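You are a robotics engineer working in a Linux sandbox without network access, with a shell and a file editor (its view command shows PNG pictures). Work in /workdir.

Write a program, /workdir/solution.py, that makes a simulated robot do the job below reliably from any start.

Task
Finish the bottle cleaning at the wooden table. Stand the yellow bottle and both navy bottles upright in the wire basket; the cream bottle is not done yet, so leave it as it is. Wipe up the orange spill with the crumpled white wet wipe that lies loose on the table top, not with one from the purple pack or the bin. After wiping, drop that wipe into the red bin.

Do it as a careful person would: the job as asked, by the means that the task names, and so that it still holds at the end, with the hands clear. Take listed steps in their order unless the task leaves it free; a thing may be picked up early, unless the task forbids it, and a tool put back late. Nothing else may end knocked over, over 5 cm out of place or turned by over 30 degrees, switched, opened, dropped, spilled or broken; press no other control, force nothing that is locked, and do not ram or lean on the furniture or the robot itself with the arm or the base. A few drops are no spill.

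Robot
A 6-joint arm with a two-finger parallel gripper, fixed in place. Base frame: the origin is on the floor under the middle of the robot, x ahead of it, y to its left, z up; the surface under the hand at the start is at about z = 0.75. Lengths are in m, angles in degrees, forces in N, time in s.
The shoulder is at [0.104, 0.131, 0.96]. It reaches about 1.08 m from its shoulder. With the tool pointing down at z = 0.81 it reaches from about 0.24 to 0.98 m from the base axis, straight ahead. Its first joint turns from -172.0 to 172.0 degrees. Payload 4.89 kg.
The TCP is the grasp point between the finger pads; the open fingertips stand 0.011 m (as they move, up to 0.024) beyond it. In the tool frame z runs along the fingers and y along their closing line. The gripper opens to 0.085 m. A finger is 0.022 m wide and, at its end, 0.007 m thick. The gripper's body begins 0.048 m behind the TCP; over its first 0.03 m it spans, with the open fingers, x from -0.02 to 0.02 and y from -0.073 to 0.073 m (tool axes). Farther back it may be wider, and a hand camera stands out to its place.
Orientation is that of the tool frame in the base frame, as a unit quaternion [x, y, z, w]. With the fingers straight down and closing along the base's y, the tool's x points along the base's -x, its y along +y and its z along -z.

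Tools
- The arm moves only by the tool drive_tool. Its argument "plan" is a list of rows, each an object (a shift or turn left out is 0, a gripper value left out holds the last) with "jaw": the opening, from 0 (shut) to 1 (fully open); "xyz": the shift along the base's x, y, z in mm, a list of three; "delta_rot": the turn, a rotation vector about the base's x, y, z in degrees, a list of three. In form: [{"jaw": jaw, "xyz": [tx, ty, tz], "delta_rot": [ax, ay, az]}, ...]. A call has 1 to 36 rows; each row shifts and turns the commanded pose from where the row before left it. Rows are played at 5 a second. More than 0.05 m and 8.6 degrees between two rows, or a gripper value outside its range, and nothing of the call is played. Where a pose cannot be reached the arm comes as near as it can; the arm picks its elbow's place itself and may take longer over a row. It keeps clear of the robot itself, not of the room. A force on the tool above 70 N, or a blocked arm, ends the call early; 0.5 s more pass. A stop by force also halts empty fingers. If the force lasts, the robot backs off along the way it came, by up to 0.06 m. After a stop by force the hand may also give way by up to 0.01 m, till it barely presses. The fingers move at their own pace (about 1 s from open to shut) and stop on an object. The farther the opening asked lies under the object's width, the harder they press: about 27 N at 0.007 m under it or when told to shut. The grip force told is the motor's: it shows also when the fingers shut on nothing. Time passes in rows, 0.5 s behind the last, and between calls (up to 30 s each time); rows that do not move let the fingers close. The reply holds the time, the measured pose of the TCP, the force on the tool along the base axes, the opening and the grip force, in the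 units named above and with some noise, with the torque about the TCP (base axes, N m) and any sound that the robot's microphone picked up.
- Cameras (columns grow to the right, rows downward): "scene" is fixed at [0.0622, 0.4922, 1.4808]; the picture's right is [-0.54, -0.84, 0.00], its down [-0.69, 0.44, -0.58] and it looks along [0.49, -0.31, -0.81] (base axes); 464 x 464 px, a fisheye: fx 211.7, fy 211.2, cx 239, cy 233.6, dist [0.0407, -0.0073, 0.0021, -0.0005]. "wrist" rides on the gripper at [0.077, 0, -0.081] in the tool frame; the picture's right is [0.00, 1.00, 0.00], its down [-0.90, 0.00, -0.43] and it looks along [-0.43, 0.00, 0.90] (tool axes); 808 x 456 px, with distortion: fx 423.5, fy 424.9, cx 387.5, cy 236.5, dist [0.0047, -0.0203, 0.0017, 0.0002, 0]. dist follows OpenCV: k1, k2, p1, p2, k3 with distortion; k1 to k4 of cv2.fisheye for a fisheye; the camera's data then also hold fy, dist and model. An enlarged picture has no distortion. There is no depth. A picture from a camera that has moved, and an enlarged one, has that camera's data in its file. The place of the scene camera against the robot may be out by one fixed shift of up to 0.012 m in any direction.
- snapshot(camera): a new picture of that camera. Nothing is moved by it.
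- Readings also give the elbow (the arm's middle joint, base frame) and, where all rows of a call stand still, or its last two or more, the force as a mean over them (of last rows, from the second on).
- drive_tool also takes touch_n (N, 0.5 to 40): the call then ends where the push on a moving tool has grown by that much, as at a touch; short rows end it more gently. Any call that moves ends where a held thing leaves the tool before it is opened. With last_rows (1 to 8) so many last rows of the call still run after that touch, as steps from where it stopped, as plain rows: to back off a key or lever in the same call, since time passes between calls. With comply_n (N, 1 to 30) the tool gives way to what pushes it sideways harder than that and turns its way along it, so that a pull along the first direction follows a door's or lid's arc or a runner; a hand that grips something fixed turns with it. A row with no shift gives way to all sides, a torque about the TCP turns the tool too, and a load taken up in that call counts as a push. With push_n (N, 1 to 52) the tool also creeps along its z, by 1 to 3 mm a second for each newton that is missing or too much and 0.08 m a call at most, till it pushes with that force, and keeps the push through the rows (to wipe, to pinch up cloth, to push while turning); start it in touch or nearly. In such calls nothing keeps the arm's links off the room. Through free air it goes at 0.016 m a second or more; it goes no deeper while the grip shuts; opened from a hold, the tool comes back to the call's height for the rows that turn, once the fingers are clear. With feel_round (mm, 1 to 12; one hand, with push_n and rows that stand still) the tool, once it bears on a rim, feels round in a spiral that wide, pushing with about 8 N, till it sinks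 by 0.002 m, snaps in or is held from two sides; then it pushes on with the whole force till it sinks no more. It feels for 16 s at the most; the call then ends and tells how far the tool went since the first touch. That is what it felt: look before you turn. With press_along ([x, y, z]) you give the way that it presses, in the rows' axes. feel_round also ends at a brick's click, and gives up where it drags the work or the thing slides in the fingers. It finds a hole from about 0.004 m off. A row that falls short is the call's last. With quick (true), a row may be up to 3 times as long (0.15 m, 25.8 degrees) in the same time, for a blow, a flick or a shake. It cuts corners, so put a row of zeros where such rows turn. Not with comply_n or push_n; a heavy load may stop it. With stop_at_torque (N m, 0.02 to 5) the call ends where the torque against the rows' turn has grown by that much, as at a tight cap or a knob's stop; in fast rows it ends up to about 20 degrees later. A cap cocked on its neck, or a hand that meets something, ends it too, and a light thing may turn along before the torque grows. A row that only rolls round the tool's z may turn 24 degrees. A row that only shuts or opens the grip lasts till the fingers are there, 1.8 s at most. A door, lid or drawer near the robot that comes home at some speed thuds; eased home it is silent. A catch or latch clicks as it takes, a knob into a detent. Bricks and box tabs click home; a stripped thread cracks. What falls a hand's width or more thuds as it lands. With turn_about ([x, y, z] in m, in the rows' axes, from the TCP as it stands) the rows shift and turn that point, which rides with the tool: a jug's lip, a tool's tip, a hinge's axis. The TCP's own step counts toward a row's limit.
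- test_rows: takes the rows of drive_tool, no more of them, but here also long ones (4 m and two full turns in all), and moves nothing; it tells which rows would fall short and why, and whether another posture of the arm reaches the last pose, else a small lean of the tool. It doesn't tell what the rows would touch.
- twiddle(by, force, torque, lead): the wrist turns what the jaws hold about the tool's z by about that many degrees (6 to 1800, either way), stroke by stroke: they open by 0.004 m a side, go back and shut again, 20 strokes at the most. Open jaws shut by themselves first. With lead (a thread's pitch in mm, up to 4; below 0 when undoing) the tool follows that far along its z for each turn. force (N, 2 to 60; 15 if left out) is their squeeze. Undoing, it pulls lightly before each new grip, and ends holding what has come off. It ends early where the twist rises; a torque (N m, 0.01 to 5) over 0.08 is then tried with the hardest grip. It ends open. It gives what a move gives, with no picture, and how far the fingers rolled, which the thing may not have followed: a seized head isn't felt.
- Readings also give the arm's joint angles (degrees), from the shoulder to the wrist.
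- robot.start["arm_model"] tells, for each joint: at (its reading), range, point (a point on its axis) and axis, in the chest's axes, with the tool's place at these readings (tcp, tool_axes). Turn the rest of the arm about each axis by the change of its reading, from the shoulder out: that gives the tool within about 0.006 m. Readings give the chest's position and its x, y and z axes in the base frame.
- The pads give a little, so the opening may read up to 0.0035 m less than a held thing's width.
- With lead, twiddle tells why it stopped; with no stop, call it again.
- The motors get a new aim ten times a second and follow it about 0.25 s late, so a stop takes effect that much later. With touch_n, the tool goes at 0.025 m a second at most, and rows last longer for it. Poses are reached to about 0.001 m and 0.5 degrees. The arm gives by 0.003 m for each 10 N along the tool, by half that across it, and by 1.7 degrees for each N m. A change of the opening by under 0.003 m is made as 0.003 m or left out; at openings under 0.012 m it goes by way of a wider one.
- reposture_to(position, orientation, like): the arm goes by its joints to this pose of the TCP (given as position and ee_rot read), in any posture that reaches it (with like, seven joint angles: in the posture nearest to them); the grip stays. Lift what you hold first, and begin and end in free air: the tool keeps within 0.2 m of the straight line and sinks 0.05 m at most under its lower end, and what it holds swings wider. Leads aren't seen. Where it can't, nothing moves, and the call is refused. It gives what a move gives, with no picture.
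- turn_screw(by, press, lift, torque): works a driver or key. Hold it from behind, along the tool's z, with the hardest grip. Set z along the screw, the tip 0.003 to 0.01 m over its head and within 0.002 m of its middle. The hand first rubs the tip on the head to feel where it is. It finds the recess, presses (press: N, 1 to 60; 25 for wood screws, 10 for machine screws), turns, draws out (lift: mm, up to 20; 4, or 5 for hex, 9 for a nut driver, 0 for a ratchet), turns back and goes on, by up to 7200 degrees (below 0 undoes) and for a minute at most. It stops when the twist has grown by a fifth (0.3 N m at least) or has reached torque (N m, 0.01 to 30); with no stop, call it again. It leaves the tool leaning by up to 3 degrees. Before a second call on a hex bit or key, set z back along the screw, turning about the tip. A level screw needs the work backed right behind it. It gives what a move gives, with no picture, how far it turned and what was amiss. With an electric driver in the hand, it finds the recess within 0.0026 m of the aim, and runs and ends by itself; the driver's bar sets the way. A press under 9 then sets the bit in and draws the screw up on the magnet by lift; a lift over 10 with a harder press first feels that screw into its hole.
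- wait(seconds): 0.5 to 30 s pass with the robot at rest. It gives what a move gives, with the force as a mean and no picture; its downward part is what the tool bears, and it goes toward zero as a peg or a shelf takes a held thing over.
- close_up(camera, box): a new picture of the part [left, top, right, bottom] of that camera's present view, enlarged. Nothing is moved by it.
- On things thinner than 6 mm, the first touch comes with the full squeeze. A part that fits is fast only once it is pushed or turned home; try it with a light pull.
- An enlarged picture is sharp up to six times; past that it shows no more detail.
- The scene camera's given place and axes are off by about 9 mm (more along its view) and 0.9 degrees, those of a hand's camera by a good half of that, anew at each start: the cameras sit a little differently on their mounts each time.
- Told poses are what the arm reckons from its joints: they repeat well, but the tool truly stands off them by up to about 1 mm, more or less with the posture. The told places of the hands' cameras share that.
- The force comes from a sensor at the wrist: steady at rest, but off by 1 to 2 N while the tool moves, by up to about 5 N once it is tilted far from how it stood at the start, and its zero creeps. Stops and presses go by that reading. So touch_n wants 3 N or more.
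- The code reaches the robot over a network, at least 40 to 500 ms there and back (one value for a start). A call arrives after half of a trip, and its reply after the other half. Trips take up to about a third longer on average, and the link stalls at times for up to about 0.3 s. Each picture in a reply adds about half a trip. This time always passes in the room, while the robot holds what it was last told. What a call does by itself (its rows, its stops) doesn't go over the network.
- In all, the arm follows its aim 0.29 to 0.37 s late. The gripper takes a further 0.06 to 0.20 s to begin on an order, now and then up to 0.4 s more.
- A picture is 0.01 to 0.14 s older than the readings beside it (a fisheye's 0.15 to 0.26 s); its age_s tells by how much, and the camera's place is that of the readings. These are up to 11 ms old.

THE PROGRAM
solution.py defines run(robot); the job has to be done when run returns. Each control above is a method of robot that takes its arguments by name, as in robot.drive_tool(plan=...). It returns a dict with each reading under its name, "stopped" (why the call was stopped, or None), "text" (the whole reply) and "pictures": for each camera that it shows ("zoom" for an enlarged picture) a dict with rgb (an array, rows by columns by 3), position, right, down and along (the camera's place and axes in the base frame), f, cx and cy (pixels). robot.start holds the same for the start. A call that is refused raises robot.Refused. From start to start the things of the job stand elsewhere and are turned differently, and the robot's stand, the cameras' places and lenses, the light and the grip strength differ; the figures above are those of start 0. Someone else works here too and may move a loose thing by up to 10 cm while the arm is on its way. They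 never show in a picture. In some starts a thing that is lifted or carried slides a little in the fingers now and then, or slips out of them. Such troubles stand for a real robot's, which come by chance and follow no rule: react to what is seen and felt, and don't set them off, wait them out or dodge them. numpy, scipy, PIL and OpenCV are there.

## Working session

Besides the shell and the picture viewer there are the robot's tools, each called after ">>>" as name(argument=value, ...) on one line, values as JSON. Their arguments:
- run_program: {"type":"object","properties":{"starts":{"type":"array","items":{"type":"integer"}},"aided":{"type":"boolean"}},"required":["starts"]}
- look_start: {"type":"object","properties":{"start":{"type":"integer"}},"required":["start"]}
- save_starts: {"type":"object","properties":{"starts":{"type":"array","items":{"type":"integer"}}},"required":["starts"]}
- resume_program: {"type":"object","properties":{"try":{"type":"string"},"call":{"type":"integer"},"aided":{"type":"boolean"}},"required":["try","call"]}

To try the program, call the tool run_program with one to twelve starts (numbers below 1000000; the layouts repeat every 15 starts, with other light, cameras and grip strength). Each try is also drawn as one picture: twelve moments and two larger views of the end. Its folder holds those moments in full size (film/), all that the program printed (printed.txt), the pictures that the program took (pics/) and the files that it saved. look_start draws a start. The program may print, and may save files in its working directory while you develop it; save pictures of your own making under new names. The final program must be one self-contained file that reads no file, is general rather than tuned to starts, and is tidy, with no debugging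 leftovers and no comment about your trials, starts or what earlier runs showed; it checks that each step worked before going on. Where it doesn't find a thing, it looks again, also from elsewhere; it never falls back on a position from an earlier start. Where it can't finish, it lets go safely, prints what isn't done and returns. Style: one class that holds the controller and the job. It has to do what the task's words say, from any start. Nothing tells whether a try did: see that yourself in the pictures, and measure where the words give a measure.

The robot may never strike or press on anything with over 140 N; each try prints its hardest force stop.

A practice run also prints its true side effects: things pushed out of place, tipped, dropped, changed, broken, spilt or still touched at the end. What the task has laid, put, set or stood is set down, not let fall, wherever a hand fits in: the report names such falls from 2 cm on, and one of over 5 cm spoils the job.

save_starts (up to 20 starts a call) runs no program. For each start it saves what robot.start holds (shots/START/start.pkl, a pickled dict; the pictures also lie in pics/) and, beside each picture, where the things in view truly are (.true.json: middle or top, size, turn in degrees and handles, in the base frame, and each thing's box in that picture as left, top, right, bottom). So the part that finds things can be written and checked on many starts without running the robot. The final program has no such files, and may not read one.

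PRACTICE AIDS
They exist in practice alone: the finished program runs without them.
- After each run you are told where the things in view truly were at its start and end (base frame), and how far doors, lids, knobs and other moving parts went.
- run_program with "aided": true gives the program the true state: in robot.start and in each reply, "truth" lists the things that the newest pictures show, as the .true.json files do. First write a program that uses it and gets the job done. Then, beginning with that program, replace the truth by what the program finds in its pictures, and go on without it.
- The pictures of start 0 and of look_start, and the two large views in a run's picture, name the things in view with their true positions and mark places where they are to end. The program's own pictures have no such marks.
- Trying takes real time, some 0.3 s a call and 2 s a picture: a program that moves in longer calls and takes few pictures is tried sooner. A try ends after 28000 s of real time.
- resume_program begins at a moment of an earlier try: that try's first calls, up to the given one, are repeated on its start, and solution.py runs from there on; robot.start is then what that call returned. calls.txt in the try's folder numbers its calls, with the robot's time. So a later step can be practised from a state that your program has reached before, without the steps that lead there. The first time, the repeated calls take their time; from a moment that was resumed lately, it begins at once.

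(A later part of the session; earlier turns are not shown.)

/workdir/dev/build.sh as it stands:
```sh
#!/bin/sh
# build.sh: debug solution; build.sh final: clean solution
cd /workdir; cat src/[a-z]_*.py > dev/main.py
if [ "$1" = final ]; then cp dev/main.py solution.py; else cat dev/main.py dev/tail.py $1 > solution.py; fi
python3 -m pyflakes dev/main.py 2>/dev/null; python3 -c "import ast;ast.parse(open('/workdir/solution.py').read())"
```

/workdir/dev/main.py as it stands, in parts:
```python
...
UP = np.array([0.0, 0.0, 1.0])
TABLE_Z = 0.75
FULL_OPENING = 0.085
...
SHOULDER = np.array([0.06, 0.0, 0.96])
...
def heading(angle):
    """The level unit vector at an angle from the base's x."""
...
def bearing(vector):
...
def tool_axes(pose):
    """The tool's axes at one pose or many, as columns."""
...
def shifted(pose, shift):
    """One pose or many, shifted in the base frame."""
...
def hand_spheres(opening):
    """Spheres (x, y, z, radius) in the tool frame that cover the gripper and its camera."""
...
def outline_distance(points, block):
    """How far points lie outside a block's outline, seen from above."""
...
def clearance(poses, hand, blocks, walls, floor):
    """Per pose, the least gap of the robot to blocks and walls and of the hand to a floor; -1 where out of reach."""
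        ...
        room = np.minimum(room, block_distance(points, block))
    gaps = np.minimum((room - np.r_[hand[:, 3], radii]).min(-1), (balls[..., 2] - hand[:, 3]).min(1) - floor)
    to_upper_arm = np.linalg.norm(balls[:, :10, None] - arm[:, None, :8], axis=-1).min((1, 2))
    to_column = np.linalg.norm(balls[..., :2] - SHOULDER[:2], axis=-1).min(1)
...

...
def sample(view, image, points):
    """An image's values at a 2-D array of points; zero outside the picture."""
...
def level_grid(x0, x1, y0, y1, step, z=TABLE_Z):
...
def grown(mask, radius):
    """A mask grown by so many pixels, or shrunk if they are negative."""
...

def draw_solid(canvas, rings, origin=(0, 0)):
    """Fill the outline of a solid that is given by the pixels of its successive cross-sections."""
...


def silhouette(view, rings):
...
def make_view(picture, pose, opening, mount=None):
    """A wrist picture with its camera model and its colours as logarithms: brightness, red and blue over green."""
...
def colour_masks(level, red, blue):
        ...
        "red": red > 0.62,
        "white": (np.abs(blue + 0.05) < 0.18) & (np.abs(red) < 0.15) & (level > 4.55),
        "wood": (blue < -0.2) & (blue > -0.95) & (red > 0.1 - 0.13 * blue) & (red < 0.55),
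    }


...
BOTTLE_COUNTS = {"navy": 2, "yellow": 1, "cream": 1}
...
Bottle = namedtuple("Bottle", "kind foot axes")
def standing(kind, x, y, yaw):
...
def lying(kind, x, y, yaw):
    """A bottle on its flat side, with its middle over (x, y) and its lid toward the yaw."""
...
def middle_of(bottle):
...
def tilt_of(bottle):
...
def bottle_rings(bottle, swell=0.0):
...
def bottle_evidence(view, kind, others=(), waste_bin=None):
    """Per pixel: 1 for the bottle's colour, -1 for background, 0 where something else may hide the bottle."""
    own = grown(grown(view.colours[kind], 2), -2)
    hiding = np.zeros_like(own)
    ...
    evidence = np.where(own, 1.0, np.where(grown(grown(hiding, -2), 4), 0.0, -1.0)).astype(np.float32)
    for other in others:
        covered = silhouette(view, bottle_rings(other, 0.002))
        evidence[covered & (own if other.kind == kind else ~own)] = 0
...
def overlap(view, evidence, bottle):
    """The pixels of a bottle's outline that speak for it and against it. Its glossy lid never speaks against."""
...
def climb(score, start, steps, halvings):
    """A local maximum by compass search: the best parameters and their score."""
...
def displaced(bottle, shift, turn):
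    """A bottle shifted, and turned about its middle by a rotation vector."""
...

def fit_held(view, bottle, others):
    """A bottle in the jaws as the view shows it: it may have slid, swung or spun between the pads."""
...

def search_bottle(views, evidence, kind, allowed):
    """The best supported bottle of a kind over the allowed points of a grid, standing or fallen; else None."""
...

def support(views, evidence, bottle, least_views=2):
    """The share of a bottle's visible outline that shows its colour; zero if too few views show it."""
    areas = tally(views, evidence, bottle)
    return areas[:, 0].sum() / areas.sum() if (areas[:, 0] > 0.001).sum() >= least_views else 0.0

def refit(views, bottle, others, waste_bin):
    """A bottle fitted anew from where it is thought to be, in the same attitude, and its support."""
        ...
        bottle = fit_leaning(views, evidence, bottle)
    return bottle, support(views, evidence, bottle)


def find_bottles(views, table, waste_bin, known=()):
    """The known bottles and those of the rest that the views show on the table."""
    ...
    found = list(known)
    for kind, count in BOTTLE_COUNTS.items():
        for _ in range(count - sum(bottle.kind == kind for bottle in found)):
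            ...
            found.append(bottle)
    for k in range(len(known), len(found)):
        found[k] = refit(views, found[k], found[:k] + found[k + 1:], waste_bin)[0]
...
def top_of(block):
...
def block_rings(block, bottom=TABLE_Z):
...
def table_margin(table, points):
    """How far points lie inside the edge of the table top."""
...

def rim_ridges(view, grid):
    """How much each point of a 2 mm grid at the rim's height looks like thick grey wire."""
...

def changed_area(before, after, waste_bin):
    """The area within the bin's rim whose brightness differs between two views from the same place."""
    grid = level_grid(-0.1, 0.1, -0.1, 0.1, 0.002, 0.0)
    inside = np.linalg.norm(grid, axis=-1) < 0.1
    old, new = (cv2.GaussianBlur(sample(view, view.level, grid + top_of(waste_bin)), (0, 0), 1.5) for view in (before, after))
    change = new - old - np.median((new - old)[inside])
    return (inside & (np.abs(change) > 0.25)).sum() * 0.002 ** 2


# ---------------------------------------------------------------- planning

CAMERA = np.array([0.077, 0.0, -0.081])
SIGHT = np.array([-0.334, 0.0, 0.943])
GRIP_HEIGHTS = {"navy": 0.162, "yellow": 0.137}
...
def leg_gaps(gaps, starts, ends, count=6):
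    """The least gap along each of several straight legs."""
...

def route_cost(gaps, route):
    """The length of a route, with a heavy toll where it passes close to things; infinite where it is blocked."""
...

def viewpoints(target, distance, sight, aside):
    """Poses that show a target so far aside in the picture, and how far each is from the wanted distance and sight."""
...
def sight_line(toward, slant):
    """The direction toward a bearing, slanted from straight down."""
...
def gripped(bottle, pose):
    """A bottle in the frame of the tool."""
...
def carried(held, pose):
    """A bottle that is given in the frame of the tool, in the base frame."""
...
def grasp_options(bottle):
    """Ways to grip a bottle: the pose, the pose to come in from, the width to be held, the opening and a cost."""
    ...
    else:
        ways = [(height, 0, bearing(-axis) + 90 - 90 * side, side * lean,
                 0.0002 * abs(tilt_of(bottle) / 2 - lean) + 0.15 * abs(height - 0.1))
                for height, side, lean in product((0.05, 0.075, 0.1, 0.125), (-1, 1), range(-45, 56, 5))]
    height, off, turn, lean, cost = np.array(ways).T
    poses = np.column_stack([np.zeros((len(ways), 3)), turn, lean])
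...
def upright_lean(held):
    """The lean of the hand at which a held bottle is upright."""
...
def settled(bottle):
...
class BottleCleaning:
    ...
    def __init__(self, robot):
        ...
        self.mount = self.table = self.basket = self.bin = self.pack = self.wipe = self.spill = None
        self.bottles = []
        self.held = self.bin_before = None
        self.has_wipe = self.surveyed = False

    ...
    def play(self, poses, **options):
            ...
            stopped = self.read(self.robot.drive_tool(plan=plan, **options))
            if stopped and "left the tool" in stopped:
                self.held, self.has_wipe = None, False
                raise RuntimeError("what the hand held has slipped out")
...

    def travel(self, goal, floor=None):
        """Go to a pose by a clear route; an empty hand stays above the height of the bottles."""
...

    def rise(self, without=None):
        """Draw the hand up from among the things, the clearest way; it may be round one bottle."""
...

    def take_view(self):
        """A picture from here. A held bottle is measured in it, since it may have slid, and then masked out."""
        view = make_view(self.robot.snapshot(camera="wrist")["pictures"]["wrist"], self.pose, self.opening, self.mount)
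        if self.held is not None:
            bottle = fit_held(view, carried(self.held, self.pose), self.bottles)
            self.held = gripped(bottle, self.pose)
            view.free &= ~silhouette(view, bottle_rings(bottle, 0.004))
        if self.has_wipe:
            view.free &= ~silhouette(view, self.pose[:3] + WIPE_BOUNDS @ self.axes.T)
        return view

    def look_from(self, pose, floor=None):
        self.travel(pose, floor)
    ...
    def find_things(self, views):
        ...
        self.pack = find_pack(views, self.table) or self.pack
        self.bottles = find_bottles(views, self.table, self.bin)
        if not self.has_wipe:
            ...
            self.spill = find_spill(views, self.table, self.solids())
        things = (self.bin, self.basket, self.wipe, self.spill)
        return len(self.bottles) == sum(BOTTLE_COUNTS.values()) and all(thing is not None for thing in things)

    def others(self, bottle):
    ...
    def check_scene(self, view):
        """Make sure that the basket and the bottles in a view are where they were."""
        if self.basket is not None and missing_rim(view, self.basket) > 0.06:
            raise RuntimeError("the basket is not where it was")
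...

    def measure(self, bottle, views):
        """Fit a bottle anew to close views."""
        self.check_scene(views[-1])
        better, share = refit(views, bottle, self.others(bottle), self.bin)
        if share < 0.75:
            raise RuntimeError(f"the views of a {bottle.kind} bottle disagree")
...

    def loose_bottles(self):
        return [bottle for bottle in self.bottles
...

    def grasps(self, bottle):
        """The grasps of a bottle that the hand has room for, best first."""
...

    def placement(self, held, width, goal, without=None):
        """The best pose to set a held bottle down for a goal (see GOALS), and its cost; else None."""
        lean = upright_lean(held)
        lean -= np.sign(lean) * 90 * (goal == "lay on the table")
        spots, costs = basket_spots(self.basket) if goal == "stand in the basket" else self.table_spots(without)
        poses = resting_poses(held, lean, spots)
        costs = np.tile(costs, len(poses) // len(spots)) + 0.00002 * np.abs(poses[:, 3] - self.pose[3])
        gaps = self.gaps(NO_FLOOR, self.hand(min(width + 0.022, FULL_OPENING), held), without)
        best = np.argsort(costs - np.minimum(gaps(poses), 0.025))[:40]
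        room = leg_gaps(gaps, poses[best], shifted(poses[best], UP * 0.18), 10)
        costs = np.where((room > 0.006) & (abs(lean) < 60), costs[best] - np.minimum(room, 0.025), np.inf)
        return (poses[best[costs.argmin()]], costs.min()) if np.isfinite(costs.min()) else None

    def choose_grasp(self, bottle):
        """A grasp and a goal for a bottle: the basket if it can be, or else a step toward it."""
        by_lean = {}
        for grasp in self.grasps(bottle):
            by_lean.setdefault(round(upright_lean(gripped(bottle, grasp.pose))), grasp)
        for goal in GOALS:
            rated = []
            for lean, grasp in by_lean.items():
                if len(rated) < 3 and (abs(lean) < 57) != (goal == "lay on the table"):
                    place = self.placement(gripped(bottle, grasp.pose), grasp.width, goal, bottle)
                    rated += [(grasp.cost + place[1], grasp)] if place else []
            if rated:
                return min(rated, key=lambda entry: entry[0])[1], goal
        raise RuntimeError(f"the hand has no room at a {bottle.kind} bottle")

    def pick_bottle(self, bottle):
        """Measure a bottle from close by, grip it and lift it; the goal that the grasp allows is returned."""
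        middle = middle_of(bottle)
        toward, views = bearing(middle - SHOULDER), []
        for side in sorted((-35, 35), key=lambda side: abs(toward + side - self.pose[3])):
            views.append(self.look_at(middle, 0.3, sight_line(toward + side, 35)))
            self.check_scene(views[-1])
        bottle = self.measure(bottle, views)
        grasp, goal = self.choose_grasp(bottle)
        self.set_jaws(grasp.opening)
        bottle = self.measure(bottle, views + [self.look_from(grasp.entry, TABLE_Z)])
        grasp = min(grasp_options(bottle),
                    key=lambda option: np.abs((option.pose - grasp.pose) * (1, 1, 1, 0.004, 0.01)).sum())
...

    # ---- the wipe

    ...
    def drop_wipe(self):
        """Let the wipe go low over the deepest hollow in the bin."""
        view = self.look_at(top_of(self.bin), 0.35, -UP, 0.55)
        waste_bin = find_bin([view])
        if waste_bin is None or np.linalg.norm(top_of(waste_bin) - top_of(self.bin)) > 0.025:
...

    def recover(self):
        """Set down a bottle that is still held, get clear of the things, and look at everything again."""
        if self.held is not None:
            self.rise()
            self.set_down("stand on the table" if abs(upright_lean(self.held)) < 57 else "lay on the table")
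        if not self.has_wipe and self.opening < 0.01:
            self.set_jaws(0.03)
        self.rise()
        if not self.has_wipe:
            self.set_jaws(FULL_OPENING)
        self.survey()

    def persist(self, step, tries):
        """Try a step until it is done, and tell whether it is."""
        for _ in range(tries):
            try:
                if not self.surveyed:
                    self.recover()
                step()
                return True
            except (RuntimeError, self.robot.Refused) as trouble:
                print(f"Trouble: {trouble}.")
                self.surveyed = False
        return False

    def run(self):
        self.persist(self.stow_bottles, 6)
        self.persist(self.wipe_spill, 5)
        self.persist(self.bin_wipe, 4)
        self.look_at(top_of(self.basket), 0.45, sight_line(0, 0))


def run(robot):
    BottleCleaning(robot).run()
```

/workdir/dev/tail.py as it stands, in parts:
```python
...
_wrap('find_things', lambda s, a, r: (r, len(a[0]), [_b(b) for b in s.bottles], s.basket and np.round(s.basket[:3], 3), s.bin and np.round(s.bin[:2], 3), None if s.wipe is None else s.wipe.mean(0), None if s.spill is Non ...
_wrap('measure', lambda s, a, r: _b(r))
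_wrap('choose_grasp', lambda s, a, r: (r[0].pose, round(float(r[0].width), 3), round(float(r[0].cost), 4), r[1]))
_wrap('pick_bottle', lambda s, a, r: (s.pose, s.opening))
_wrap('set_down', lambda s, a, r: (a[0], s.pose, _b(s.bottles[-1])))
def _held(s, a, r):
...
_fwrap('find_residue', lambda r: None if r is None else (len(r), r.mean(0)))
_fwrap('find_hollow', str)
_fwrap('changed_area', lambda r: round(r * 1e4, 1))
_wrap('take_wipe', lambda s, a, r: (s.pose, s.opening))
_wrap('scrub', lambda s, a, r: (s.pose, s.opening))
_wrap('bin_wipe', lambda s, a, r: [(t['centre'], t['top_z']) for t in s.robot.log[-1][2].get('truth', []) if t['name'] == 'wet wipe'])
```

View /workdir/dev/a.png

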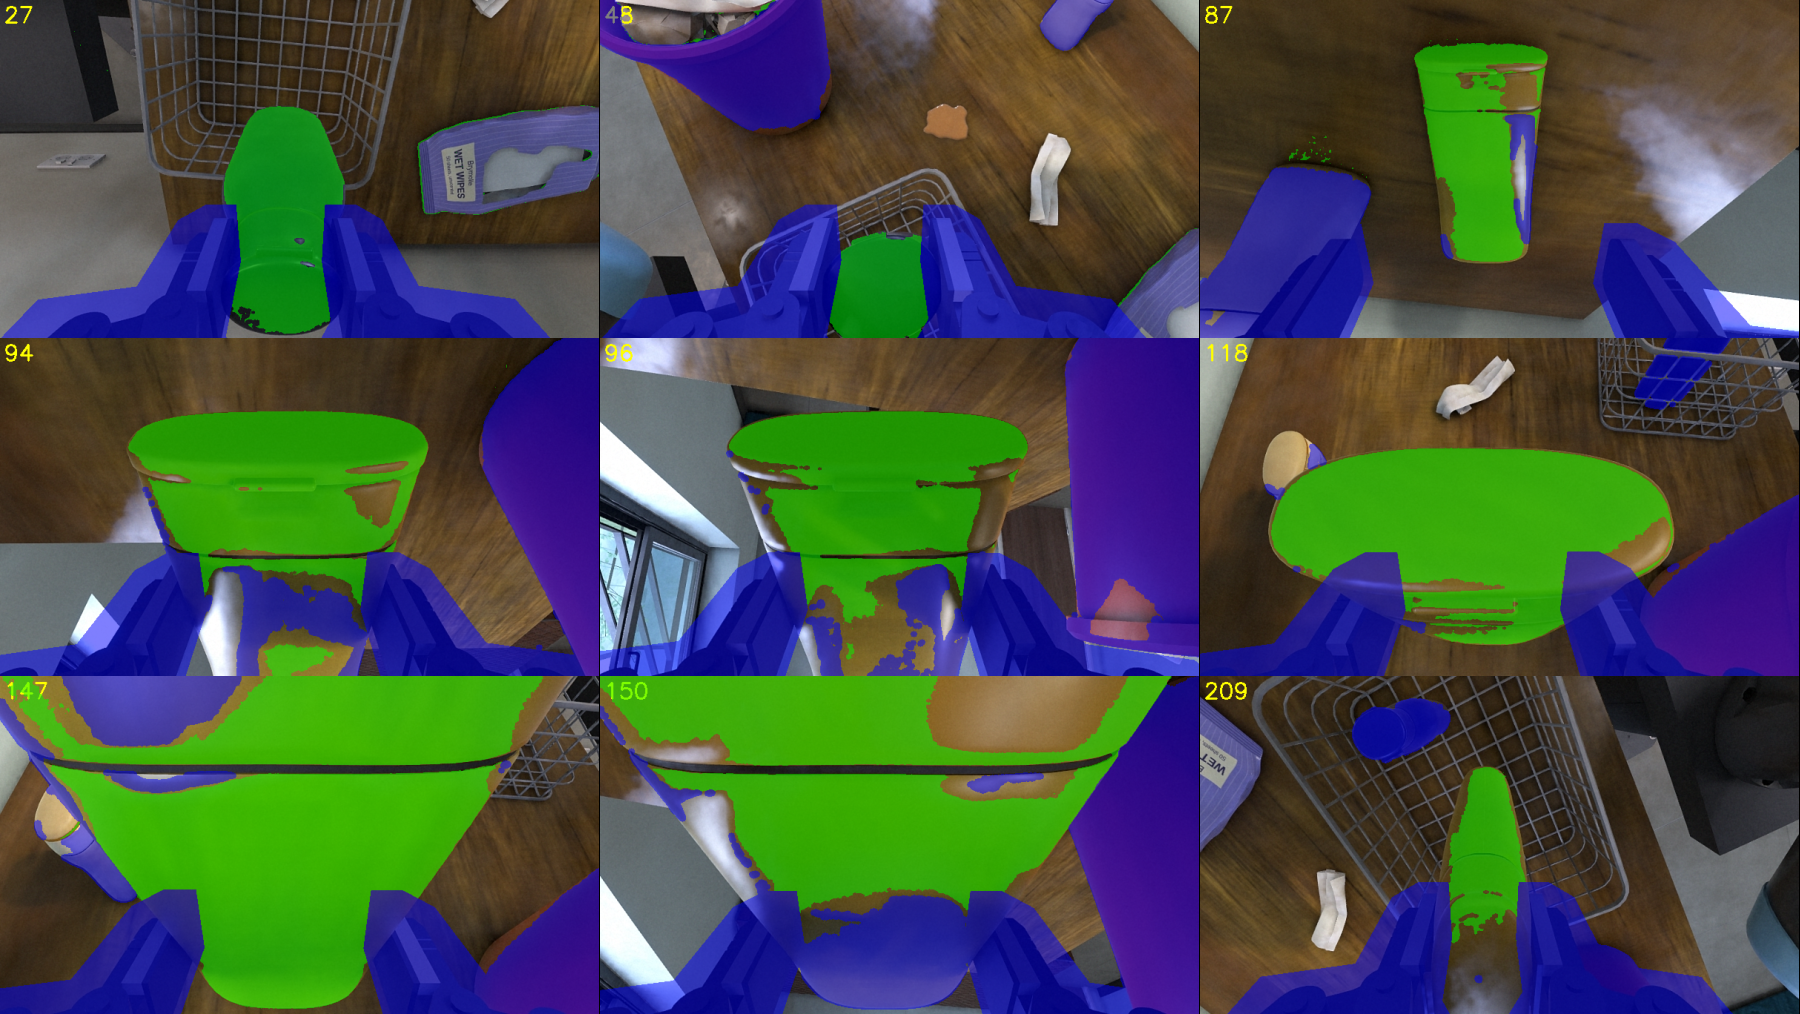

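```bash
cd /workdir/dev && cat > t_held.py <<'E'
from rp import *
def cases(run):
    L=log(run);V=views(L);held=None;out=[];last=None;prev=None
    for i,(n,k,o) in enumerate(L):
        if not isinstance(o,dict): continue
        if n=='drive_tool' and k['plan'][0].get('jaw')==0 and o['opening']>.02:
            p=pose_of(o);ts=[t for t in prev if t['name'] in('navy bottle','yellow bottle')]
            t=min(ts,key=lambda t:np.linalg.norm(np.array(t['centre'][:2])-p[:2]));kind=t['name'].split()[0]
            if t['tilt']<10: b=standing(kind,*t['centre'][:2],t['yaw'])
            else:
                b=lying(kind,*t['centre'][:2],p[3]+180);b=displaced(b,np.zeros(3),b.axes[:,0]*(t['tilt']-90))
            held=gripped(b,p)
        elif n=='drive_tool' and (k['plan'][0].get('jaw',0)>0 or 'left the tool' in str(o.get('stopped'))): held=None
        if i in V:
            prev=V[i].truth
            if held is not None:
                b=carried(held,V[i].pose);ts=[t for t in V[i].truth if t['name']==b.kind+' bottle']
                if ts: out.append((run,V[i],b,min(ts,key=lambda t:np.linalg.norm(middle_of(b)-t['centre']))))
    return out
def fit(view,bottle,w,prior,hull):
    evidence = bottle_evidence(view, bottle.kind, [])
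    if hull:
        near=silhouette(view,bottle_rings(bottle,.01))&(evidence>0)
        if near.sum()>10:
            c=np.zeros(near.shape,np.uint8);cv2.fillConvexPoly(c,cv2.convexHull(cv2.findNonZero(near.astype(np.uint8))),1);evidence[(c>0)&(evidence<0)]=0
    tcp, axes = view.pose[:3], tool_axes(view.pose)
    steps = np.array([0.004, 0.004, 4, 15]);area=sum(overlap(view,evidence,bottle))
    def build(across, along, swing, spin):
        swung, spun = Rotation.from_rotvec([axes[:, 1] * swing, UP * spin], degrees=True).as_matrix()
        foot = tcp + swung @ (bottle.foot - tcp) + axes @ (across, 0, along)
        return Bottle(bottle.kind, foot, swung @ bottle.axes @ spun)
    def score(p):
        return np.dot(overlap(view, evidence, build(*p)),(1,-w)) - (150+prior*area) * np.abs(p / steps).sum()
    starts = [(0, 0, swing, 0) for swing in (0, -15, 15)]
    return build(*max((climb(score, start, steps, 3) for start in starts), key=lambda result: result[1])[0])
if __name__=='__main__':
  C=sum((cases(r) for r in ('013_start30','013_start31','009_start30','009_start32')),[])
  for run,v,b,t in C:
    def e(f): return '%4.0f/%3.0f'%(1000*np.linalg.norm(middle_of(f)-t['centre']),tilt_of(f)-t['tilt'])
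    row=[e(b)]
    sw=lambda a:Bottle(b.kind,v.pose[:3]+Rotation.from_rotvec(tool_axes(v.pose)[:,1]*a,degrees=True).apply(b.foot-v.pose[:3]),Rotation.from_rotvec(tool_axes(v.pose)[:,1]*a,degrees=True).as_matrix()@b.axes)
    for w,p,h in ((1,0,0),(.3,.01,0),(.4,.01,1)):
        row+=['|']+[e(fit(v,sw(a),w,p,h)) for a in (0,-18,18)]
    print(run[:3]+run[-2:],'%3d'%v.call,b.kind[0],' '.join(row))
E
timeout 550 python3 t_held.py
```

```text
01330  27 n    2/  0 |    3/  1    3/  1    5/  3 |    3/  0    3/  0    2/  1 |    3/  0    3/  0    2/  1
01330  48 n    6/  0 |    6/  1   23/ 18    4/  3 |    8/  0   23/ 18    9/  2 |    7/  0   23/ 18    4/  5
01330  94 y    1/  1 |   17/-16   17/-13   26/-32 |    4/  1    4/  1   13/-17 |    4/  1    4/  1   13/-13
01330  96 y    1/  1 |   28/-34   27/-33   27/-33 |    4/  1    5/ 10   19/-24 |    4/  1    4/  3   18/-17
01330  98 y    1/  1 |   26/-33   26/-33   26/-33 |    4/  1    4/ 11   18/-24 |    4/  1    4/  2   18/-17
01330 118 y    1/ -0 |   11/ -3   11/ -3   21/ 10 |    4/ -0    4/ -0   20/  9 |    4/ -0    5/  1   21/ 10
01330 147 y    4/ -3 |    4/ -1    4/  0   11/ 11 |    6/  2    2/  0   11/ 11 |    6/ -1    4/  0   11/ 11
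01330 150 y    6/ -3 |    8/-11    5/  0    5/ -2 |    5/ -2    5/  0    6/ -6 |    5/ -2    5/  0    6/ -6
01330 152 y    5/ -2 |    1/ -0    7/  3    5/ -2 |    5/ -1    4/  1    8/-13 |    2/ -2    4/  1    4/ -5
01330 154 y    6/ -3 |   13/ -3    9/ -2    9/ -2 |    4/ -2    5/  3    4/ -6 |    4/ -2    3/  0    3/ -2
01330 189 y    2/  0 |    9/  1    9/  1   21/ 13 |    5/  0   11/  7   21/ 13 |    4/  0    4/  1   21/ 13
01330 209 y    2/  0 |    4/  0    6/ 18    4/  0 |    2/  0    6/ 18    2/  1 |    2/  0    6/ 18    2/  1
01331  27 n    9/  0 |    9/  1    9/  1    9/  3 |    9/  1    9/  1    9/  2 |    9/  1    9/  1    9/  1
01331  47 y    5/ -1 |    5/ -1   11/ 17    6/  2 |    5/ -0   10/ 17    7/  4 |    5/ -0   10/ 17    5/  1
01331  67 n    8/  0 |   17/  1   12/  1    9/  3 |   12/  0   34/ 25   13/  1 |   13/  0   34/ 25   11/  1
00930  27 n    2/  0 |    2/  0    2/  1    4/  3 |    2/  0    3/  0    2/  1 |    2/  0    3/  0    2/  1
00930  46 n    2/  0 |    1/  1    2/  3    3/  1 |    2/  0    2/  3    2/  0 |    2/  0    1/  3    2/  0
00932  28 n    9/ -1 |    8/ -0    8/ -0    9/  2 |    8/ -0    8/ -0    8/ -0 |    8/ -0    8/ -0    8/ -0
00932  47 n    3/ -1 |    2/  0    2/  2    2/  0 |    3/ -1    2/  1   26/ 17 |    3/ -1    2/  2    3/ -1
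00932  49 n    4/ -0 |    7/ -0    7/ -3    6/ -1 |    4/ -0    4/ -2   25/ 18 |    4/ -0    4/ -2   24/ 18
00932  51 n    6/  3 |    5/ -2    4/ -5    5/ -2 |    5/ -1    4/ -2   30/ 21 |    5/ -1    5/ -2    6/  0
00932  53 n    7/  4 |    3/  0    5/  1    6/  2 |    5/  0    4/ -1   30/ 22 |    5/  0    6/  1    5/  0
00932  73 y    1/  0 |    4/  0   21/ 16    6/  3 |    1/  0    2/  2   18/ 18 |    2/  1    2/  2   18/ 18
00932  75 y    3/  2 |    3/ -2    4/ -2    4/  0 |    3/  2    2/ -2   20/ 20 |    3/  2    2/ -2   20/ 20
00932  77 y    3/  2 |    3/ -4    4/ -2    3/ -4 |    3/  2    1/ -4   20/ 20 |    3/  2    3/ -2   20/ 20
00932  79 y    2/  1 |   19/ -0   17/ -3   22/  6 |    2/  1    2/ -1   20/ 19 |    2/  1    2/ -1   20/ 19
00932  81 y    3/  1 |   12/ -2   18/ -2   16/  2 |    3/  1    2/ -1   20/ 19 |    3/  1    2/ -1   20/ 19
00932 114 y    1/  0 |    2/  1    9/ 18    2/  0 |    1/  0    2/  3   20/ 18 |    1/  0    2/  3    4/  3
00932 116 y    1/ -0 |    1/ -0   11/ -2    1/ -0 |    1/ -0    3/ -3   14/ 12 |    1/ -0    3/ -3    9/  8
00932 118 y    1/ -0 |    4/ -0    7/ -2    2/ -1 |    1/ -0    1/ -3    7/  7 |    1/ -0    1/ -3    5/  5
00932 120 y    6/ -1 |    7/  0   10/ 15    7/  0 |    6/ -1    7/  0    6/ -2 |    6/ -1    7/  0    6/ -1
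```

```bash
cd /workdir && cp -r src dev/src_013 && python3 - <<'E'
import re
def sub(f,a,b,n=1):
    s=open(f).read(); assert s.count(a)>=1,(f,a); open(f,'w').write(s.replace(a,b,n))
def cut(f,a,b,new=''):
    s=open(f).read(); i=s.index(a); j=s.index(b,i) if b else len(s); open(f,'w').write(s[:i]+new+s[j:])
B,C,D,E,F,G=['src/%s.py'%n for n in ('b_geo','c_view','d_bottles','e_things','f_plan','g_job')]
sub(B,'''    gaps = np.minimum((room - np.r_[hand[:, 3], radii]).min(-1), (balls[..., 2] - hand[:, 3]).min(1) - floor)
''','''    room = np.minimum(room, np.concatenate([balls[..., 2] - floor, arm[..., 2] - TABLE_Z], 1))
    gaps = (room - np.r_[hand[:, 3], radii]).min(1)
''')
sub(C,'''        "white": (np.abs(blue + 0.05) < 0.18) & (np.abs(red) < 0.15) & (level > 4.55),
''','')
sub(C,'''def draw_solid(''','''def convex_cover(mask):
    """The convex hulls of a mask's larger parts."""
    cover = np.zeros(mask.shape, np.uint8)
    for contour in cv2.findContours(grown(grown(mask, -2), 7).astype(np.uint8), cv2.RETR_EXTERNAL, cv2.CHAIN_APPROX_SIMPLE)[0]:
        cv2.fillConvexPoly(cover, cv2.convexHull(contour), 1)
    return grown(cover, -5)


def draw_solid(''')
cut(D,'def fit_held','def search_bottle','''def right_way_round(views, bottle):
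    """A fallen yellow bottle, turned end for end if its foot looks more orange than its collar."""
    if bottle.kind != "yellow" or tilt_of(bottle) < 45:
        return bottle
    ends = middle_of(bottle) + np.outer((-1, 1), np.linspace(0.05, 0.07, 9))[..., None] * bottle.axes[:, 2]
    shown = [view.colours["yellow"] & view.free for view in views]
    counts = sum(sample(view, mask, ends).sum(1) for view, mask in zip(views, shown))
    foot, collar = sum(sample(view, view.red * mask, ends).sum(1) for view, mask in zip(views, shown)) / (counts + 1e-6)
    return displaced(bottle, 0, bottle.axes[:, 1] * 180) if counts.min() > 3 and foot > collar else bottle


''')
sub(D,'''    """Per pixel: 1 for the bottle's colour, -1 for background, 0 where something else may hide the bottle."""
''','''    """Per pixel: 1 for the bottle's colour, -1 for background, 0 where gloss or another thing may hide the bottle."""
''')
sub(D,'''    for other in others:
        covered''','''    if kind == "yellow":
        evidence[convex_cover(own) & ~own] = 0
    for other in others:
        covered''')
sub(D,'''    return bottle, support(views, evidence, bottle)
''','''    return right_way_round(views, bottle), support(views, evidence, bottle)
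''')
sub(D,'''def support(views, evidence, bottle, least_views=2):
    """The share of a bottle's visible outline that shows its colour; zero if too few views show it."""''','''def support(views, evidence, bottle):
    """The share of a bottle's visible outline that shows its colour; zero unless two views show it."""''')
sub(D,'>= least_views else','>= 2 else')
cut(D,'def find_bottles','    for kind, count','''def find_bottles(views, table, waste_bin, earlier):
    """The bottles that the views show on the table, sought first where they were seen earlier."""
    allowed = table.grid[::2, ::2], grown(table.top, 5)[::2, ::2]
    fits = [refit(views, bottle, earlier[:k] + earlier[k + 1:], waste_bin) for k, bottle in enumerate(earlier)]
    found = [bottle for bottle, share in fits if share > 0.88]
    kept = len(found)
''')
sub(D,'range(len(known), len(found))','range(kept, len(found))')
sub(E,'''def rim_ridges(''','''def bin_is_gone(view, waste_bin):
    """Whether the view shows bare wood over much of the bin's outline."""
    outline = silhouette(view, block_rings(waste_bin)) & view.free
    return (grown(view.colours["wood"], -2) & outline).sum() > 0.15 * outline.sum() + 2000


def rim_ridges(''')
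cut(E,'def changed_area',None,'''def changed_area(before, after, waste_bin):
    """The area within the bin's rim whose brightness differs between two views from the same place."""
    grid = level_grid(-0.1, 0.1, -0.1, 0.1, 0.002, 0.0)
    inside = np.linalg.norm(grid, axis=-1) < 0.1
    levels = []
    for view in (before, after):
        inside &= grown(sample(view, view.free, grid + top_of(waste_bin)) > 0.99, -3)
        levels.append(cv2.GaussianBlur(sample(view, view.level, grid + top_of(waste_bin)), (0, 0), 1.5))
    change = (levels[1] - levels[0])[inside]
    return (np.abs(change - np.median(change)) > 0.25).sum() * 0.002 ** 2 if inside.any() else 0.0


''')
cut(F,'def route_cost','def viewpoints','''def route_cost(gaps, risks, route):
    """The length of a route, with tolls for its risks and for passing close to things; infinite if it is blocked."""
    ways = np.diff(route, axis=0)
    lengths = np.maximum(np.linalg.norm(ways[:, :3], axis=1), np.hypot(ways[:, 3], ways[:, 4]) * 0.004)
    poses = np.vstack([np.linspace(a, b, int(length / 0.015) + 2) for a, b, length in zip(route, route[1:], lengths)])
    gap = gaps(poses)
    if gap.min() < min(0.005, gap[0] - 0.002, gap[-1] - 0.002) or gap[1:].min() == -1:
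        return np.inf
    tolls = 8 * np.maximum(0.035 - gap, 0) + (risks(poses) if risks else 0)
    return lengths.sum() + 0.08 * len(lengths) + tolls.sum()


def raised(pose, z, inward=0.0):
    """A pose lifted to a height at least, and drawn toward the robot."""
    return shifted(pose, UP * max(z - pose[2], 0) - heading(bearing(pose[:3] - SHOULDER)) * inward)


def high_routes(start, goal):
    """Routes that go over the top."""
    for z, inward in product(max(start[2], goal[2]) + np.array([0.01, 0.05, 0.12, 0.2]), (0.0, 0.07)):
        first, last = raised(start, z, inward), raised(goal, z)
        yield from ([start, first, goal], [start, last, goal], [start, first, last, goal],
                    [start, raised(start, start[2] + 0.06, inward), last, goal])


def low_routes(start, goal):
    """Routes that keep to the start's height and climb only near the goal."""
    inward = bearing(SHOULDER - start[:3])
    sidesteps = [[]] + [[shifted(start, heading(inward + turn) * 0.14)] for turn in range(-90, 91, 45)]
    for sidestep, reach, turn in product(sidesteps, (0.2, 0.27), range(-90, 91, 30)):
        near = shifted(goal, heading(bearing(start - goal) + turn) * reach + UP * (start[2] + 0.01 - goal[2]))
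        yield [start, *sidestep, near, raised(near, goal[2]), goal]


def detour(start, goal, chance, keep_lean):
    """A route by way of a random place above the middle of the table."""
    via = start + (goal - start) * chance.uniform(0, 1, 5)
    via[:3] = chance.uniform((0.35, -0.4, 1.0), (0.8, 0.3, 1.35))
    via[4] *= 1 if keep_lean else chance.uniform(0, 1)
    middle = [via] if chance.random() < 0.6 else [np.r_[via[:3], end[3], via[4]] for end in (start, goal)]
    first = raised(start, start[2] + chance.uniform(0, 0.2), chance.uniform(0, 0.1))
    last = raised(goal, goal[2] + chance.uniform(0, 0.15), chance.uniform(0, 0.05))
    return [start] + [first] * (chance.random() < 0.6) + middle + [last] * (chance.random() < 0.6) + [goal]


def plan_route(gaps, risks, start, goal):
    """The poses of the cheapest clear route to a goal; else None. With risks, a load is carried."""
    routes = [[start, goal]]
    if risks or gaps(np.linspace(start, goal, 60)).min() < 0.03:
        routes += [*high_routes(start, goal), *(low_routes(start, goal) if risks else ())]
    costs = [route_cost(gaps, risks, np.array(route)) for route in routes]
    chance = np.random.default_rng(0)
    while len(routes) < 400 and min(costs) > len(routes) / 14:
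        routes.append(detour(start, goal, chance, risks is not None))
        costs.append(route_cost(gaps, risks, np.array(routes[-1])))
    return routes[int(np.argmin(costs))][1:] if np.isfinite(min(costs)) else None


''')
sub(F,'''        ways = [(height, 0, bearing(-axis) + 90 - 90 * side, side * lean,
                 0.0002 * abs(tilt_of(bottle) / 2 - lean) + 0.15 * abs(height - 0.1))
                for height, side, lean in product((0.05, 0.075, 0.1, 0.125), (-1, 1), range(-45, 56, 5))]
''','''        heights = [0.05, 0.075, 0.1, 0.125] + [GRIP_HEIGHTS[bottle.kind]] * (tilt_of(bottle) < 55)
        ways = [(height, 0, bearing(-axis) + 90 - 90 * side, side * lean,
                 0.0002 * abs(tilt_of(bottle) / 2 - lean) + 0.15 * abs(height - 0.1) * (tilt_of(bottle) >= 55))
                for height, side, lean in product(heights, (-1, 1), range(-45, 56, 5))]
''')

# ---- the job
sub(G,'''        self.bottles = []
        self.held = self.bin_before = None
''','''        self.bottles, self.stowed_spots = [], []
        self.held = self.bin_before = None
''')
sub(G,'''            if stopped and "left the tool" in stopped:
''','''            if "left the tool" in (stopped or "") or self.held is not None and self.opening < 0.015:
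''')
cut(G,'    def travel(','    def rise(','''    def drop_risks(self, poses):
        """The harm that the held bottle could do by falling at poses: more from high up, near things and edges."""
        middles = poses[:, :3] + tool_axes(poses) @ middle_of(self.held)
        room = np.min([table_margin(self.table, middles)] +
                      [outline_distance(middles, block) for block in self.blocks() if not block.hollow], axis=0)
        return 0.15 * np.maximum(middles[:, 2] - TABLE_Z - 0.06, 0) * (1 + 3 * np.clip(1 - room / 0.18, 0, 1))

    def travel(self, goal, floor=ABOVE_BOTTLES):
        """Go to a pose by a clear route that keeps the hand and its load above a floor."""
        route = plan_route(self.gaps(floor), None if self.held is None else self.drop_risks, self.pose, goal)
        if route is None:
            raise RuntimeError("there is no clear route")
        for pose in route:
            self.move(pose)

''')
cut(G,'    def take_view(','        if self.has_wipe:\n            view.free','''    def take_view(self):
        """A picture from here, with what the hand holds masked out."""
        view = make_view(self.robot.snapshot(camera="wrist")["pictures"]["wrist"], self.pose, self.opening, self.mount)
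        if self.held is not None:
            view.free &= ~silhouette(view, bottle_rings(carried(self.held, self.pose), 0.01))
''')
sub(G,'def look_from(self, pose, floor=None):','def look_from(self, pose, floor=ABOVE_BOTTLES):')
sub(G,'find_bottles(views, self.table, self.bin)','find_bottles(views, self.table, self.bin, self.bottles)')
sub(G,'''        things = (self.bin, self.basket, self.wipe, self.spill)
        return len(self.bottles) == sum(BOTTLE_COUNTS.values()) and all(thing is not None for thing in things)
''','''        things = [self.bin, self.basket, self.spill] + [self.wipe] * (not self.has_wipe)
        return len(self.bottles) == sum(BOTTLE_COUNTS.values()) and all(thing is not None for thing in things)
''')
sub(G,'''        """Make sure that the basket and the bottles in a view are where they were."""
''','''        """Make sure that the bin, the basket and the bottles in a view are where they were."""
        if self.bin is not None and bin_is_gone(view, self.bin):
            raise RuntimeError("the bin is not where it was")
''')
sub(G,'''    def measure(self, bottle, views):
        """Fit a bottle anew to close views."""
        self.check_scene(views[-1])
        better, share = refit(views, bottle, self.others(bottle), self.bin)
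        if share < 0.75:''','''    def look_twice(self, target, distance):
        """Two slanted views of a target, from its left and right."""
        toward, views = bearing(target - SHOULDER), []
        for side in sorted((-35, 35), key=lambda side: abs(toward + side - self.pose[3])):
            views.append(self.look_at(target, distance, sight_line(toward + side, 35)))
            self.check_scene(views[-1])
        return views

    def measure(self, bottle, views, least=0.75):
        """Fit a bottle anew to close views, which have to support it."""
        better, share = refit(views, bottle, self.others(bottle), self.bin)
        if share < least:''')
cut(G,'    def loose_bottles(','    def grasps(','''    def is_stowed(self, bottle):
        """Whether a bottle stands upright in the basket, where it was set down."""
        as_set = any(np.linalg.norm(bottle.foot - spot) < 0.03 for spot in self.stowed_spots)
        return as_set and self.in_basket(bottle) and tilt_of(bottle) < 8

    def loose_bottles(self):
        return [bottle for bottle in self.bottles if bottle.kind != "cream" and not self.is_stowed(bottle)]

''')
cut(G,'    def placement(','    # ---- the wipe','''    def placement(self, held, width, goal, without=None):
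        """The best pose to set a held bottle down for a goal (see GOALS), and its cost; else None."""
        lean = upright_lean(held)
        lean -= np.sign(lean) * 90 * (goal == "lay on the table")
        if abs(lean) > 82:
            return None
        spots, costs = basket_spots(self.basket) if goal == "stand in the basket" else self.table_spots(without)
        poses = resting_poses(held, lean, spots)
        costs = np.tile(costs, len(poses) // len(spots)) + 0.00002 * np.abs(poses[:, 3] - self.pose[3])
        opening = min(width + 0.022, FULL_OPENING)
        costs[clearance(poses, hand_spheres(opening), [], [], TABLE_Z) < -0.002] = np.inf
        gaps = self.gaps(NO_FLOOR, self.hand(opening, held), without)
        best = np.argsort(costs - np.minimum(gaps(poses), 0.025))[:40]
        room = leg_gaps(gaps, poses[best], shifted(poses[best], UP * 0.18), 10)
        costs = np.where(room > 0.006, costs[best] - np.minimum(room, 0.025), np.inf)
        return (poses[best[costs.argmin()]], costs.min()) if np.isfinite(costs.min()) else None

    def choose_grasp(self, bottle):
        """A grasp with which a bottle can be stood in the basket, or else be brought a step nearer to that."""
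        by_lean = {}
        for grasp in self.grasps(bottle):
            by_lean.setdefault(round(upright_lean(gripped(bottle, grasp.pose)) / 5), grasp)
        for goal in GOALS:
            rated = []
            for grasp in by_lean.values():
                place = len(rated) < 3 and self.placement(gripped(bottle, grasp.pose), grasp.width, goal, bottle)
                rated += [(grasp.cost + place[1], grasp)] if place else []
            if rated:
                return min(rated, key=lambda entry: entry[0])[1]
        raise RuntimeError(f"the hand has no room at a {bottle.kind} bottle")

    def pick_bottle(self, bottle):
        """Measure a bottle from close by, grip it and lift it."""
        views = self.look_twice(middle_of(bottle), 0.3)
        bottle = self.measure(bottle, views)
        grasp = self.choose_grasp(bottle)
        self.set_jaws(grasp.opening)
        views.append(self.look_from(grasp.entry, TABLE_Z))
        self.check_scene(views[-1])
        bottle = self.measure(bottle, views)
        grasp = min(grasp_options(bottle),
                    key=lambda option: np.abs((option.pose - grasp.pose) * (1, 1, 1, 0.004, 0.01)).sum())
        self.move(grasp.pose + 0.7 * (grasp.entry - grasp.pose))
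        if self.feel(grasp.pose, 0.005):
            raise RuntimeError("the hand met something on its way to a bottle")
        self.set_jaws(0)
        if self.opening < 0.02:
            self.set_jaws(grasp.opening)
            raise RuntimeError("the jaws did not close on the bottle")
        self.held, self.bottles = gripped(bottle, self.pose), self.others(bottle)
        self.move(shifted(self.pose, UP * 0.03), 0.015)
        if self.in_basket(bottle):
            self.rise()

    def set_down(self, goals):
        """Carry the held bottle to the first goal that has room, lower it until it rests, and let go."""
        places = ((goal, self.placement(self.held, self.opening, goal)) for goal in goals)
        goal, (pose, _) = next(((goal, place) for goal, place in places if place), (None, (None, None)))
        if goal is None:
            raise RuntimeError("there is no room to set the bottle down")
        view = self.look_from(shifted(pose, UP * (0.18 if goal == "stand in the basket" else 0.06)), TABLE_Z)
        if self.surveyed:
            self.check_scene(view)
        if self.feel(shifted(pose, UP * 0.025), 0.005) or not self.feel(shifted(pose, -UP * 0.02), 0.0015):
            raise RuntimeError("the bottle did not come to rest where it should")
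        bottle = settled(carried(self.held, self.pose))
        self.set_jaws(self.opening + 0.022)
        self.held = None
        self.bottles.append(bottle)
        self.stowed_spots.append(bottle.foot)
        self.rise(bottle)

    def stow_bottles(self):
        """Stand the bottles in the basket, the easiest first, and see from two sides that all stand there."""
        if self.basket is None:
            raise RuntimeError("the basket is not to be seen")
        for _ in range(8):
            if self.loose_bottles():
                self.pick_bottle(min(self.loose_bottles(),
                                     key=lambda bottle: min([grasp.cost for grasp in self.grasps(bottle)], default=1)))
                self.set_down(GOALS)
                self.check_scene(self.take_view())
        views = self.look_twice(top_of(self.basket) - UP * 0.05, 0.38)
        stowed = [self.measure(bottle, views, 0.8) for bottle in self.bottles if self.is_stowed(bottle)]
        if sum(self.is_stowed(bottle) for bottle in stowed) < 3:
            raise RuntimeError("not all bottles stand in the basket")

''')
sub(G,'''        view = self.look_at(top_of(self.bin), 0.35, -UP, 0.55)
        waste_bin''','''        view = self.bin_before = self.look_at(top_of(self.bin), 0.35, -UP, 0.55)
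        waste_bin''')
cut(G,'    def recover(',None,'''    def recover(self):
        """Set down a bottle that is still held, get clear of the things, and look at everything again."""
        if self.held is not None:
            self.rise()
            self.set_down(GOALS[1:])
        if not self.has_wipe and self.opening < 0.01:
            self.set_jaws(0.03)
        self.rise()
        if not self.has_wipe:
            self.set_jaws(FULL_OPENING)
        self.survey()

    def let_go(self):
        """Lower what the hand still holds until it rests, release it and draw clear."""
        if self.held is not None or self.has_wipe:
            self.feel(np.r_[self.pose[:2], TABLE_Z + 0.03, self.pose[3:]], 0.005)
            self.set_jaws(self.opening + 0.03)
            self.held, self.has_wipe = None, False
        self.rise()

    def persist(self, step, tries, afresh=True):
        """Try a step until it is done, afresh after each trouble, and tell whether it is."""
        for _ in range(tries):
            try:
                if afresh and not self.surveyed:
                    self.recover()
                step()
                return True
            except (RuntimeError, self.robot.Refused) as trouble:
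                print(f"Trouble: {trouble}.")
                self.surveyed = False
        return False

    def run(self):
        """Do the steps in their order, see that the bottles still stand, and tell what is not done."""
        stowed = self.persist(self.stow_bottles, 10)
        self.persist(self.let_go, 2, afresh=False)
        wiped = self.persist(self.wipe_spill, 6)
        binned = (wiped or self.has_wipe) and self.persist(self.bin_wipe, 5)
        self.persist(self.let_go, 2, afresh=False)
        stowed = stowed and self.persist(self.stow_bottles, 3)
        self.persist(self.let_go, 2, afresh=False)
        results = {"standing the bottles in the basket": stowed, "wiping up the spill": wiped, "binning the wipe": binned}
        undone = [step for step, done in results.items() if not done]
        print(f"Not done: {', '.join(undone)}." if undone else "The job is done.")


def run(robot):
    BottleCleaning(robot).run()
''')
T='dev/tail.py'
sub(T,"(r[0].pose, round(float(r[0].width), 3), round(float(r[0].cost), 4), r[1])","(r.pose, round(float(r.width), 3), round(float(r.cost), 4))")
sub(T,"(a[0], s.pose, _b(s.bottles[-1]))","(s.pose, _b(s.bottles[-1]))")
sub(T,"_wrap('measure', lambda s, a, r: _b(r))\n","")
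sub(T,"_fwrap('find_hollow', str)","_fwrap('find_hollow', str)\n_rf = refit\ndef refit(v, *a):\n    r = _rf(v, *a)\n    if len(v) < 4: _note('  measure', _b(r[0]), round(r[1], 2))\n    return r")
E
sh dev/build.sh; cd dev; cat > t_new.py <<'E'
from rp import *
from t_plan import job
L=log('013_start30');V=views(L)
j,_=job('013_start30')
for ids in ((70,72,74,76,78,80),(123,125,127,129,131,133),(161,163,165,167,169,171)):
    vs=[V[i] for i in ids];t=time.time();j.find_things(vs)
    print(round(time.time()-t,1),[(b.kind,middle_of(b),round(bearing(b.axes[:,2])),round(tilt_of(b)),round(float(refit(vs,b,j.others(b),j.bin)[1]),2)) for b in j.bottles])
    b=[b for b in j.bottles if b.kind=='yellow'][0]
    f=displaced(b,0,UP*180);print('flip back',bearing(right_way_round(vs,f).axes[:,2]))
for run in ('013_start30','013_start31'):
    j,L=job(run);V=views(L);o=[]
    for i,v in V.items():
        s=silhouette(v,block_rings(j.bin))&v.free;w=(grown(v.colours['wood'],-2)&s).sum()
        m=j.bin._replace(x=j.bin.x+.06);o.append((w/(.15*s.sum()+2000),bin_is_gone(v,m),s.sum()>8000))
    o=np.array(o,float);print(run,'bin false alarm max',o[:,0].max(),'moved seen',o[:,1].sum(),'of',o[:,2].sum())
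E
python3 t_new.py
```

```text
4.6 [('navy', array([ 0.411, -0.025,  0.836]), 0, 0, 0.87), ('navy', array([ 0.401, -0.185,  0.836]), 0, 0, 0.99), ('yellow', array([0.789, 0.258, 0.769]), -165, 90, 0.93), ('cream', array([0.84 , 0.148, 0.817]), 0, 0, 0.84)]
flip back 14.999999999999996
2.7 [('navy', array([ 0.401, -0.185,  0.836]), 0, 0, 1.0), ('yellow', array([0.727, 0.191, 0.769]), -80, 90, 1.0), ('navy', array([ 0.411, -0.025,  0.836]), 0, 0, 0.87), ('cream', array([0.839, 0.148, 0.817]), 0, 0, 0.85)]
flip back -80.00000000000004
2.8 [('navy', array([ 0.4  , -0.185,  0.836]), 0, 0, 0.99), ('yellow', array([0.661, 0.277, 0.769]), -76, 90, 0.9), ('navy', array([ 0.411, -0.025,  0.836]), 0, 0, 0.87), ('cream', array([0.84 , 0.148, 0.817]), 0, 0, 0.85)]
flip back 104.16666666666669
013_start30 bin false alarm max 0.6461157253824774 moved seen 28.0 of 33.0
013_start31 bin false alarm max 0.4583479316749617 moved seen 4.0 of 8.0
```

```bash
cd /workdir/dev && cat > t_lid.py <<'E'
from rp import *
L=log('013_start30');V=views(L)
for ids,b in (((70,72,74,76,78,80,82,84,87),lying('yellow',.793,.263,-164)),((123,125,127,129,131,133,135,137),lying('yellow',.728,.198,-79)),((161,163,165,167,169,171,177,179,182),lying('yellow',.66,.283,-75))):
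    ends = middle_of(b) + np.outer((-1, 1), np.linspace(0.048, 0.068, 9))[..., None] * b.axes[:, 2]
    for i in ids:
        v=V[i];fr=sample(v,v.free,ends).mean(1)
        if fr.min()>.5: print(i,'red',np.median(sample(v,v.red,ends),1),'blue',np.median(sample(v,v.blue,ends),1),'lvl',np.median(sample(v,v.level,ends),1),'mask',sample(v,v.colours['yellow'],ends).mean(1),'ratio',np.median(sample(v,v.red,ends),1)/-np.median(sample(v,v.blue,ends),1))
E
python3 t_lid.py
```

```text
72 red [0.203 0.229] blue [-1.76  -0.821] lvl [4.814 4.768] mask [1.    0.167] ratio [0.115 0.279]
74 red [0.206 0.214] blue [-1.783 -0.735] lvl [4.812 4.796] mask [1. 0.] ratio [0.115 0.291]
76 red [0.199 0.201] blue [-1.608 -0.782] lvl [4.856 4.827] mask [1.    0.222] ratio [0.124 0.256]
80 red [0.201 0.198] blue [-1.808 -0.828] lvl [4.87  4.791] mask [1.    0.216] ratio [0.111 0.239]
82 red [0.141 0.24 ] blue [-1.336 -1.347] lvl [4.487 4.406] mask [1. 1.] ratio [0.105 0.179]
84 red [0.2   0.212] blue [-1.783 -0.814] lvl [4.854 4.777] mask [1.    0.216] ratio [0.112 0.261]
87 red [0.142 0.243] blue [-1.29  -1.155] lvl [4.547 4.436] mask [1.    0.889] ratio [0.11  0.211]
125 red [0.181 0.207] blue [-1.361 -1.587] lvl [4.839 4.812] mask [0.995 1.   ] ratio [0.133 0.13 ]
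129 red [0.181 0.212] blue [-0.918 -1.204] lvl [4.864 4.621] mask [0.333 0.792] ratio [0.198 0.176]
133 red [0.18  0.183] blue [-1.334 -1.631] lvl [4.788 4.731] mask [1.    0.889] ratio [0.135 0.112]
135 red [0.167 0.203] blue [-1.373 -1.449] lvl [4.721 4.751] mask [0.993 0.968] ratio [0.122 0.14 ]
137 red [0.158 0.216] blue [-0.658 -1.414] lvl [4.916 4.617] mask [0.    0.905] ratio [0.241 0.152]
163 red [0.128 0.199] blue [-0.575 -1.203] lvl [4.868 4.627] mask [0.    0.977] ratio [0.223 0.165]
167 red [0.148 0.24 ] blue [-0.884 -1.253] lvl [4.857 4.74 ] mask [0.    0.889] ratio [0.167 0.192]
177 red [0.166 0.16 ] blue [-1.141 -1.371] lvl [4.747 4.583] mask [0.889 1.   ] ratio [0.146 0.117]
179 red [0.139 0.218] blue [-0.629 -1.189] lvl [4.846 4.636] mask [0.    0.778] ratio [0.221 0.184]
182 red [0.122 0.278] blue [-0.819 -1.04 ] lvl [4.773 4.693] mask [0.    0.889] ratio [0.148 0.267]
```

```bash
cd /workdir/dev && cat > t_lid.py <<'E'
from rp import *
L=log('013_start30');V=views(L)
for ids,b in (((70,72,74,76,78,80,82,84,87),lying('yellow',.793,.263,-164)),((123,125,127,129,131,133,135,137),lying('yellow',.728,.198,-79)),((161,163,165,167,169,171,177,179,182),lying('yellow',.66,.283,-75))):
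    ends = middle_of(b) + UP*.013+ np.outer((-1, 1), np.linspace(0.05, 0.07, 9))[..., None] * b.axes[:, 2]
    o=[]
    for i in ids:
        v=V[i];fr=sample(v,v.free,ends).mean(1)
        hue=np.arctan2(np.exp(v.red)-1,1-np.exp(v.blue))
        if fr.min()>.5: o.append((np.diff(np.median(sample(v,v.red,ends),1))[0],np.diff(np.median(sample(v,hue,ends),1))[0]))
    print(np.array(o).T)
E
python3 t_lid.py
```

```text
[[-0.006 -0.017 -0.001 -0.014  0.053 -0.017  0.008]
 [ 0.147  0.161  0.234  0.202  0.117  0.196  0.002]]
[[ 0.042  0.032  0.036  0.083  0.068]
 [ 0.076  0.041  0.105  0.156 -0.202]]
[[ 0.077  0.076  0.073  0.054  0.059]
 [-0.033  0.079  0.1   -0.078  0.074]]
```

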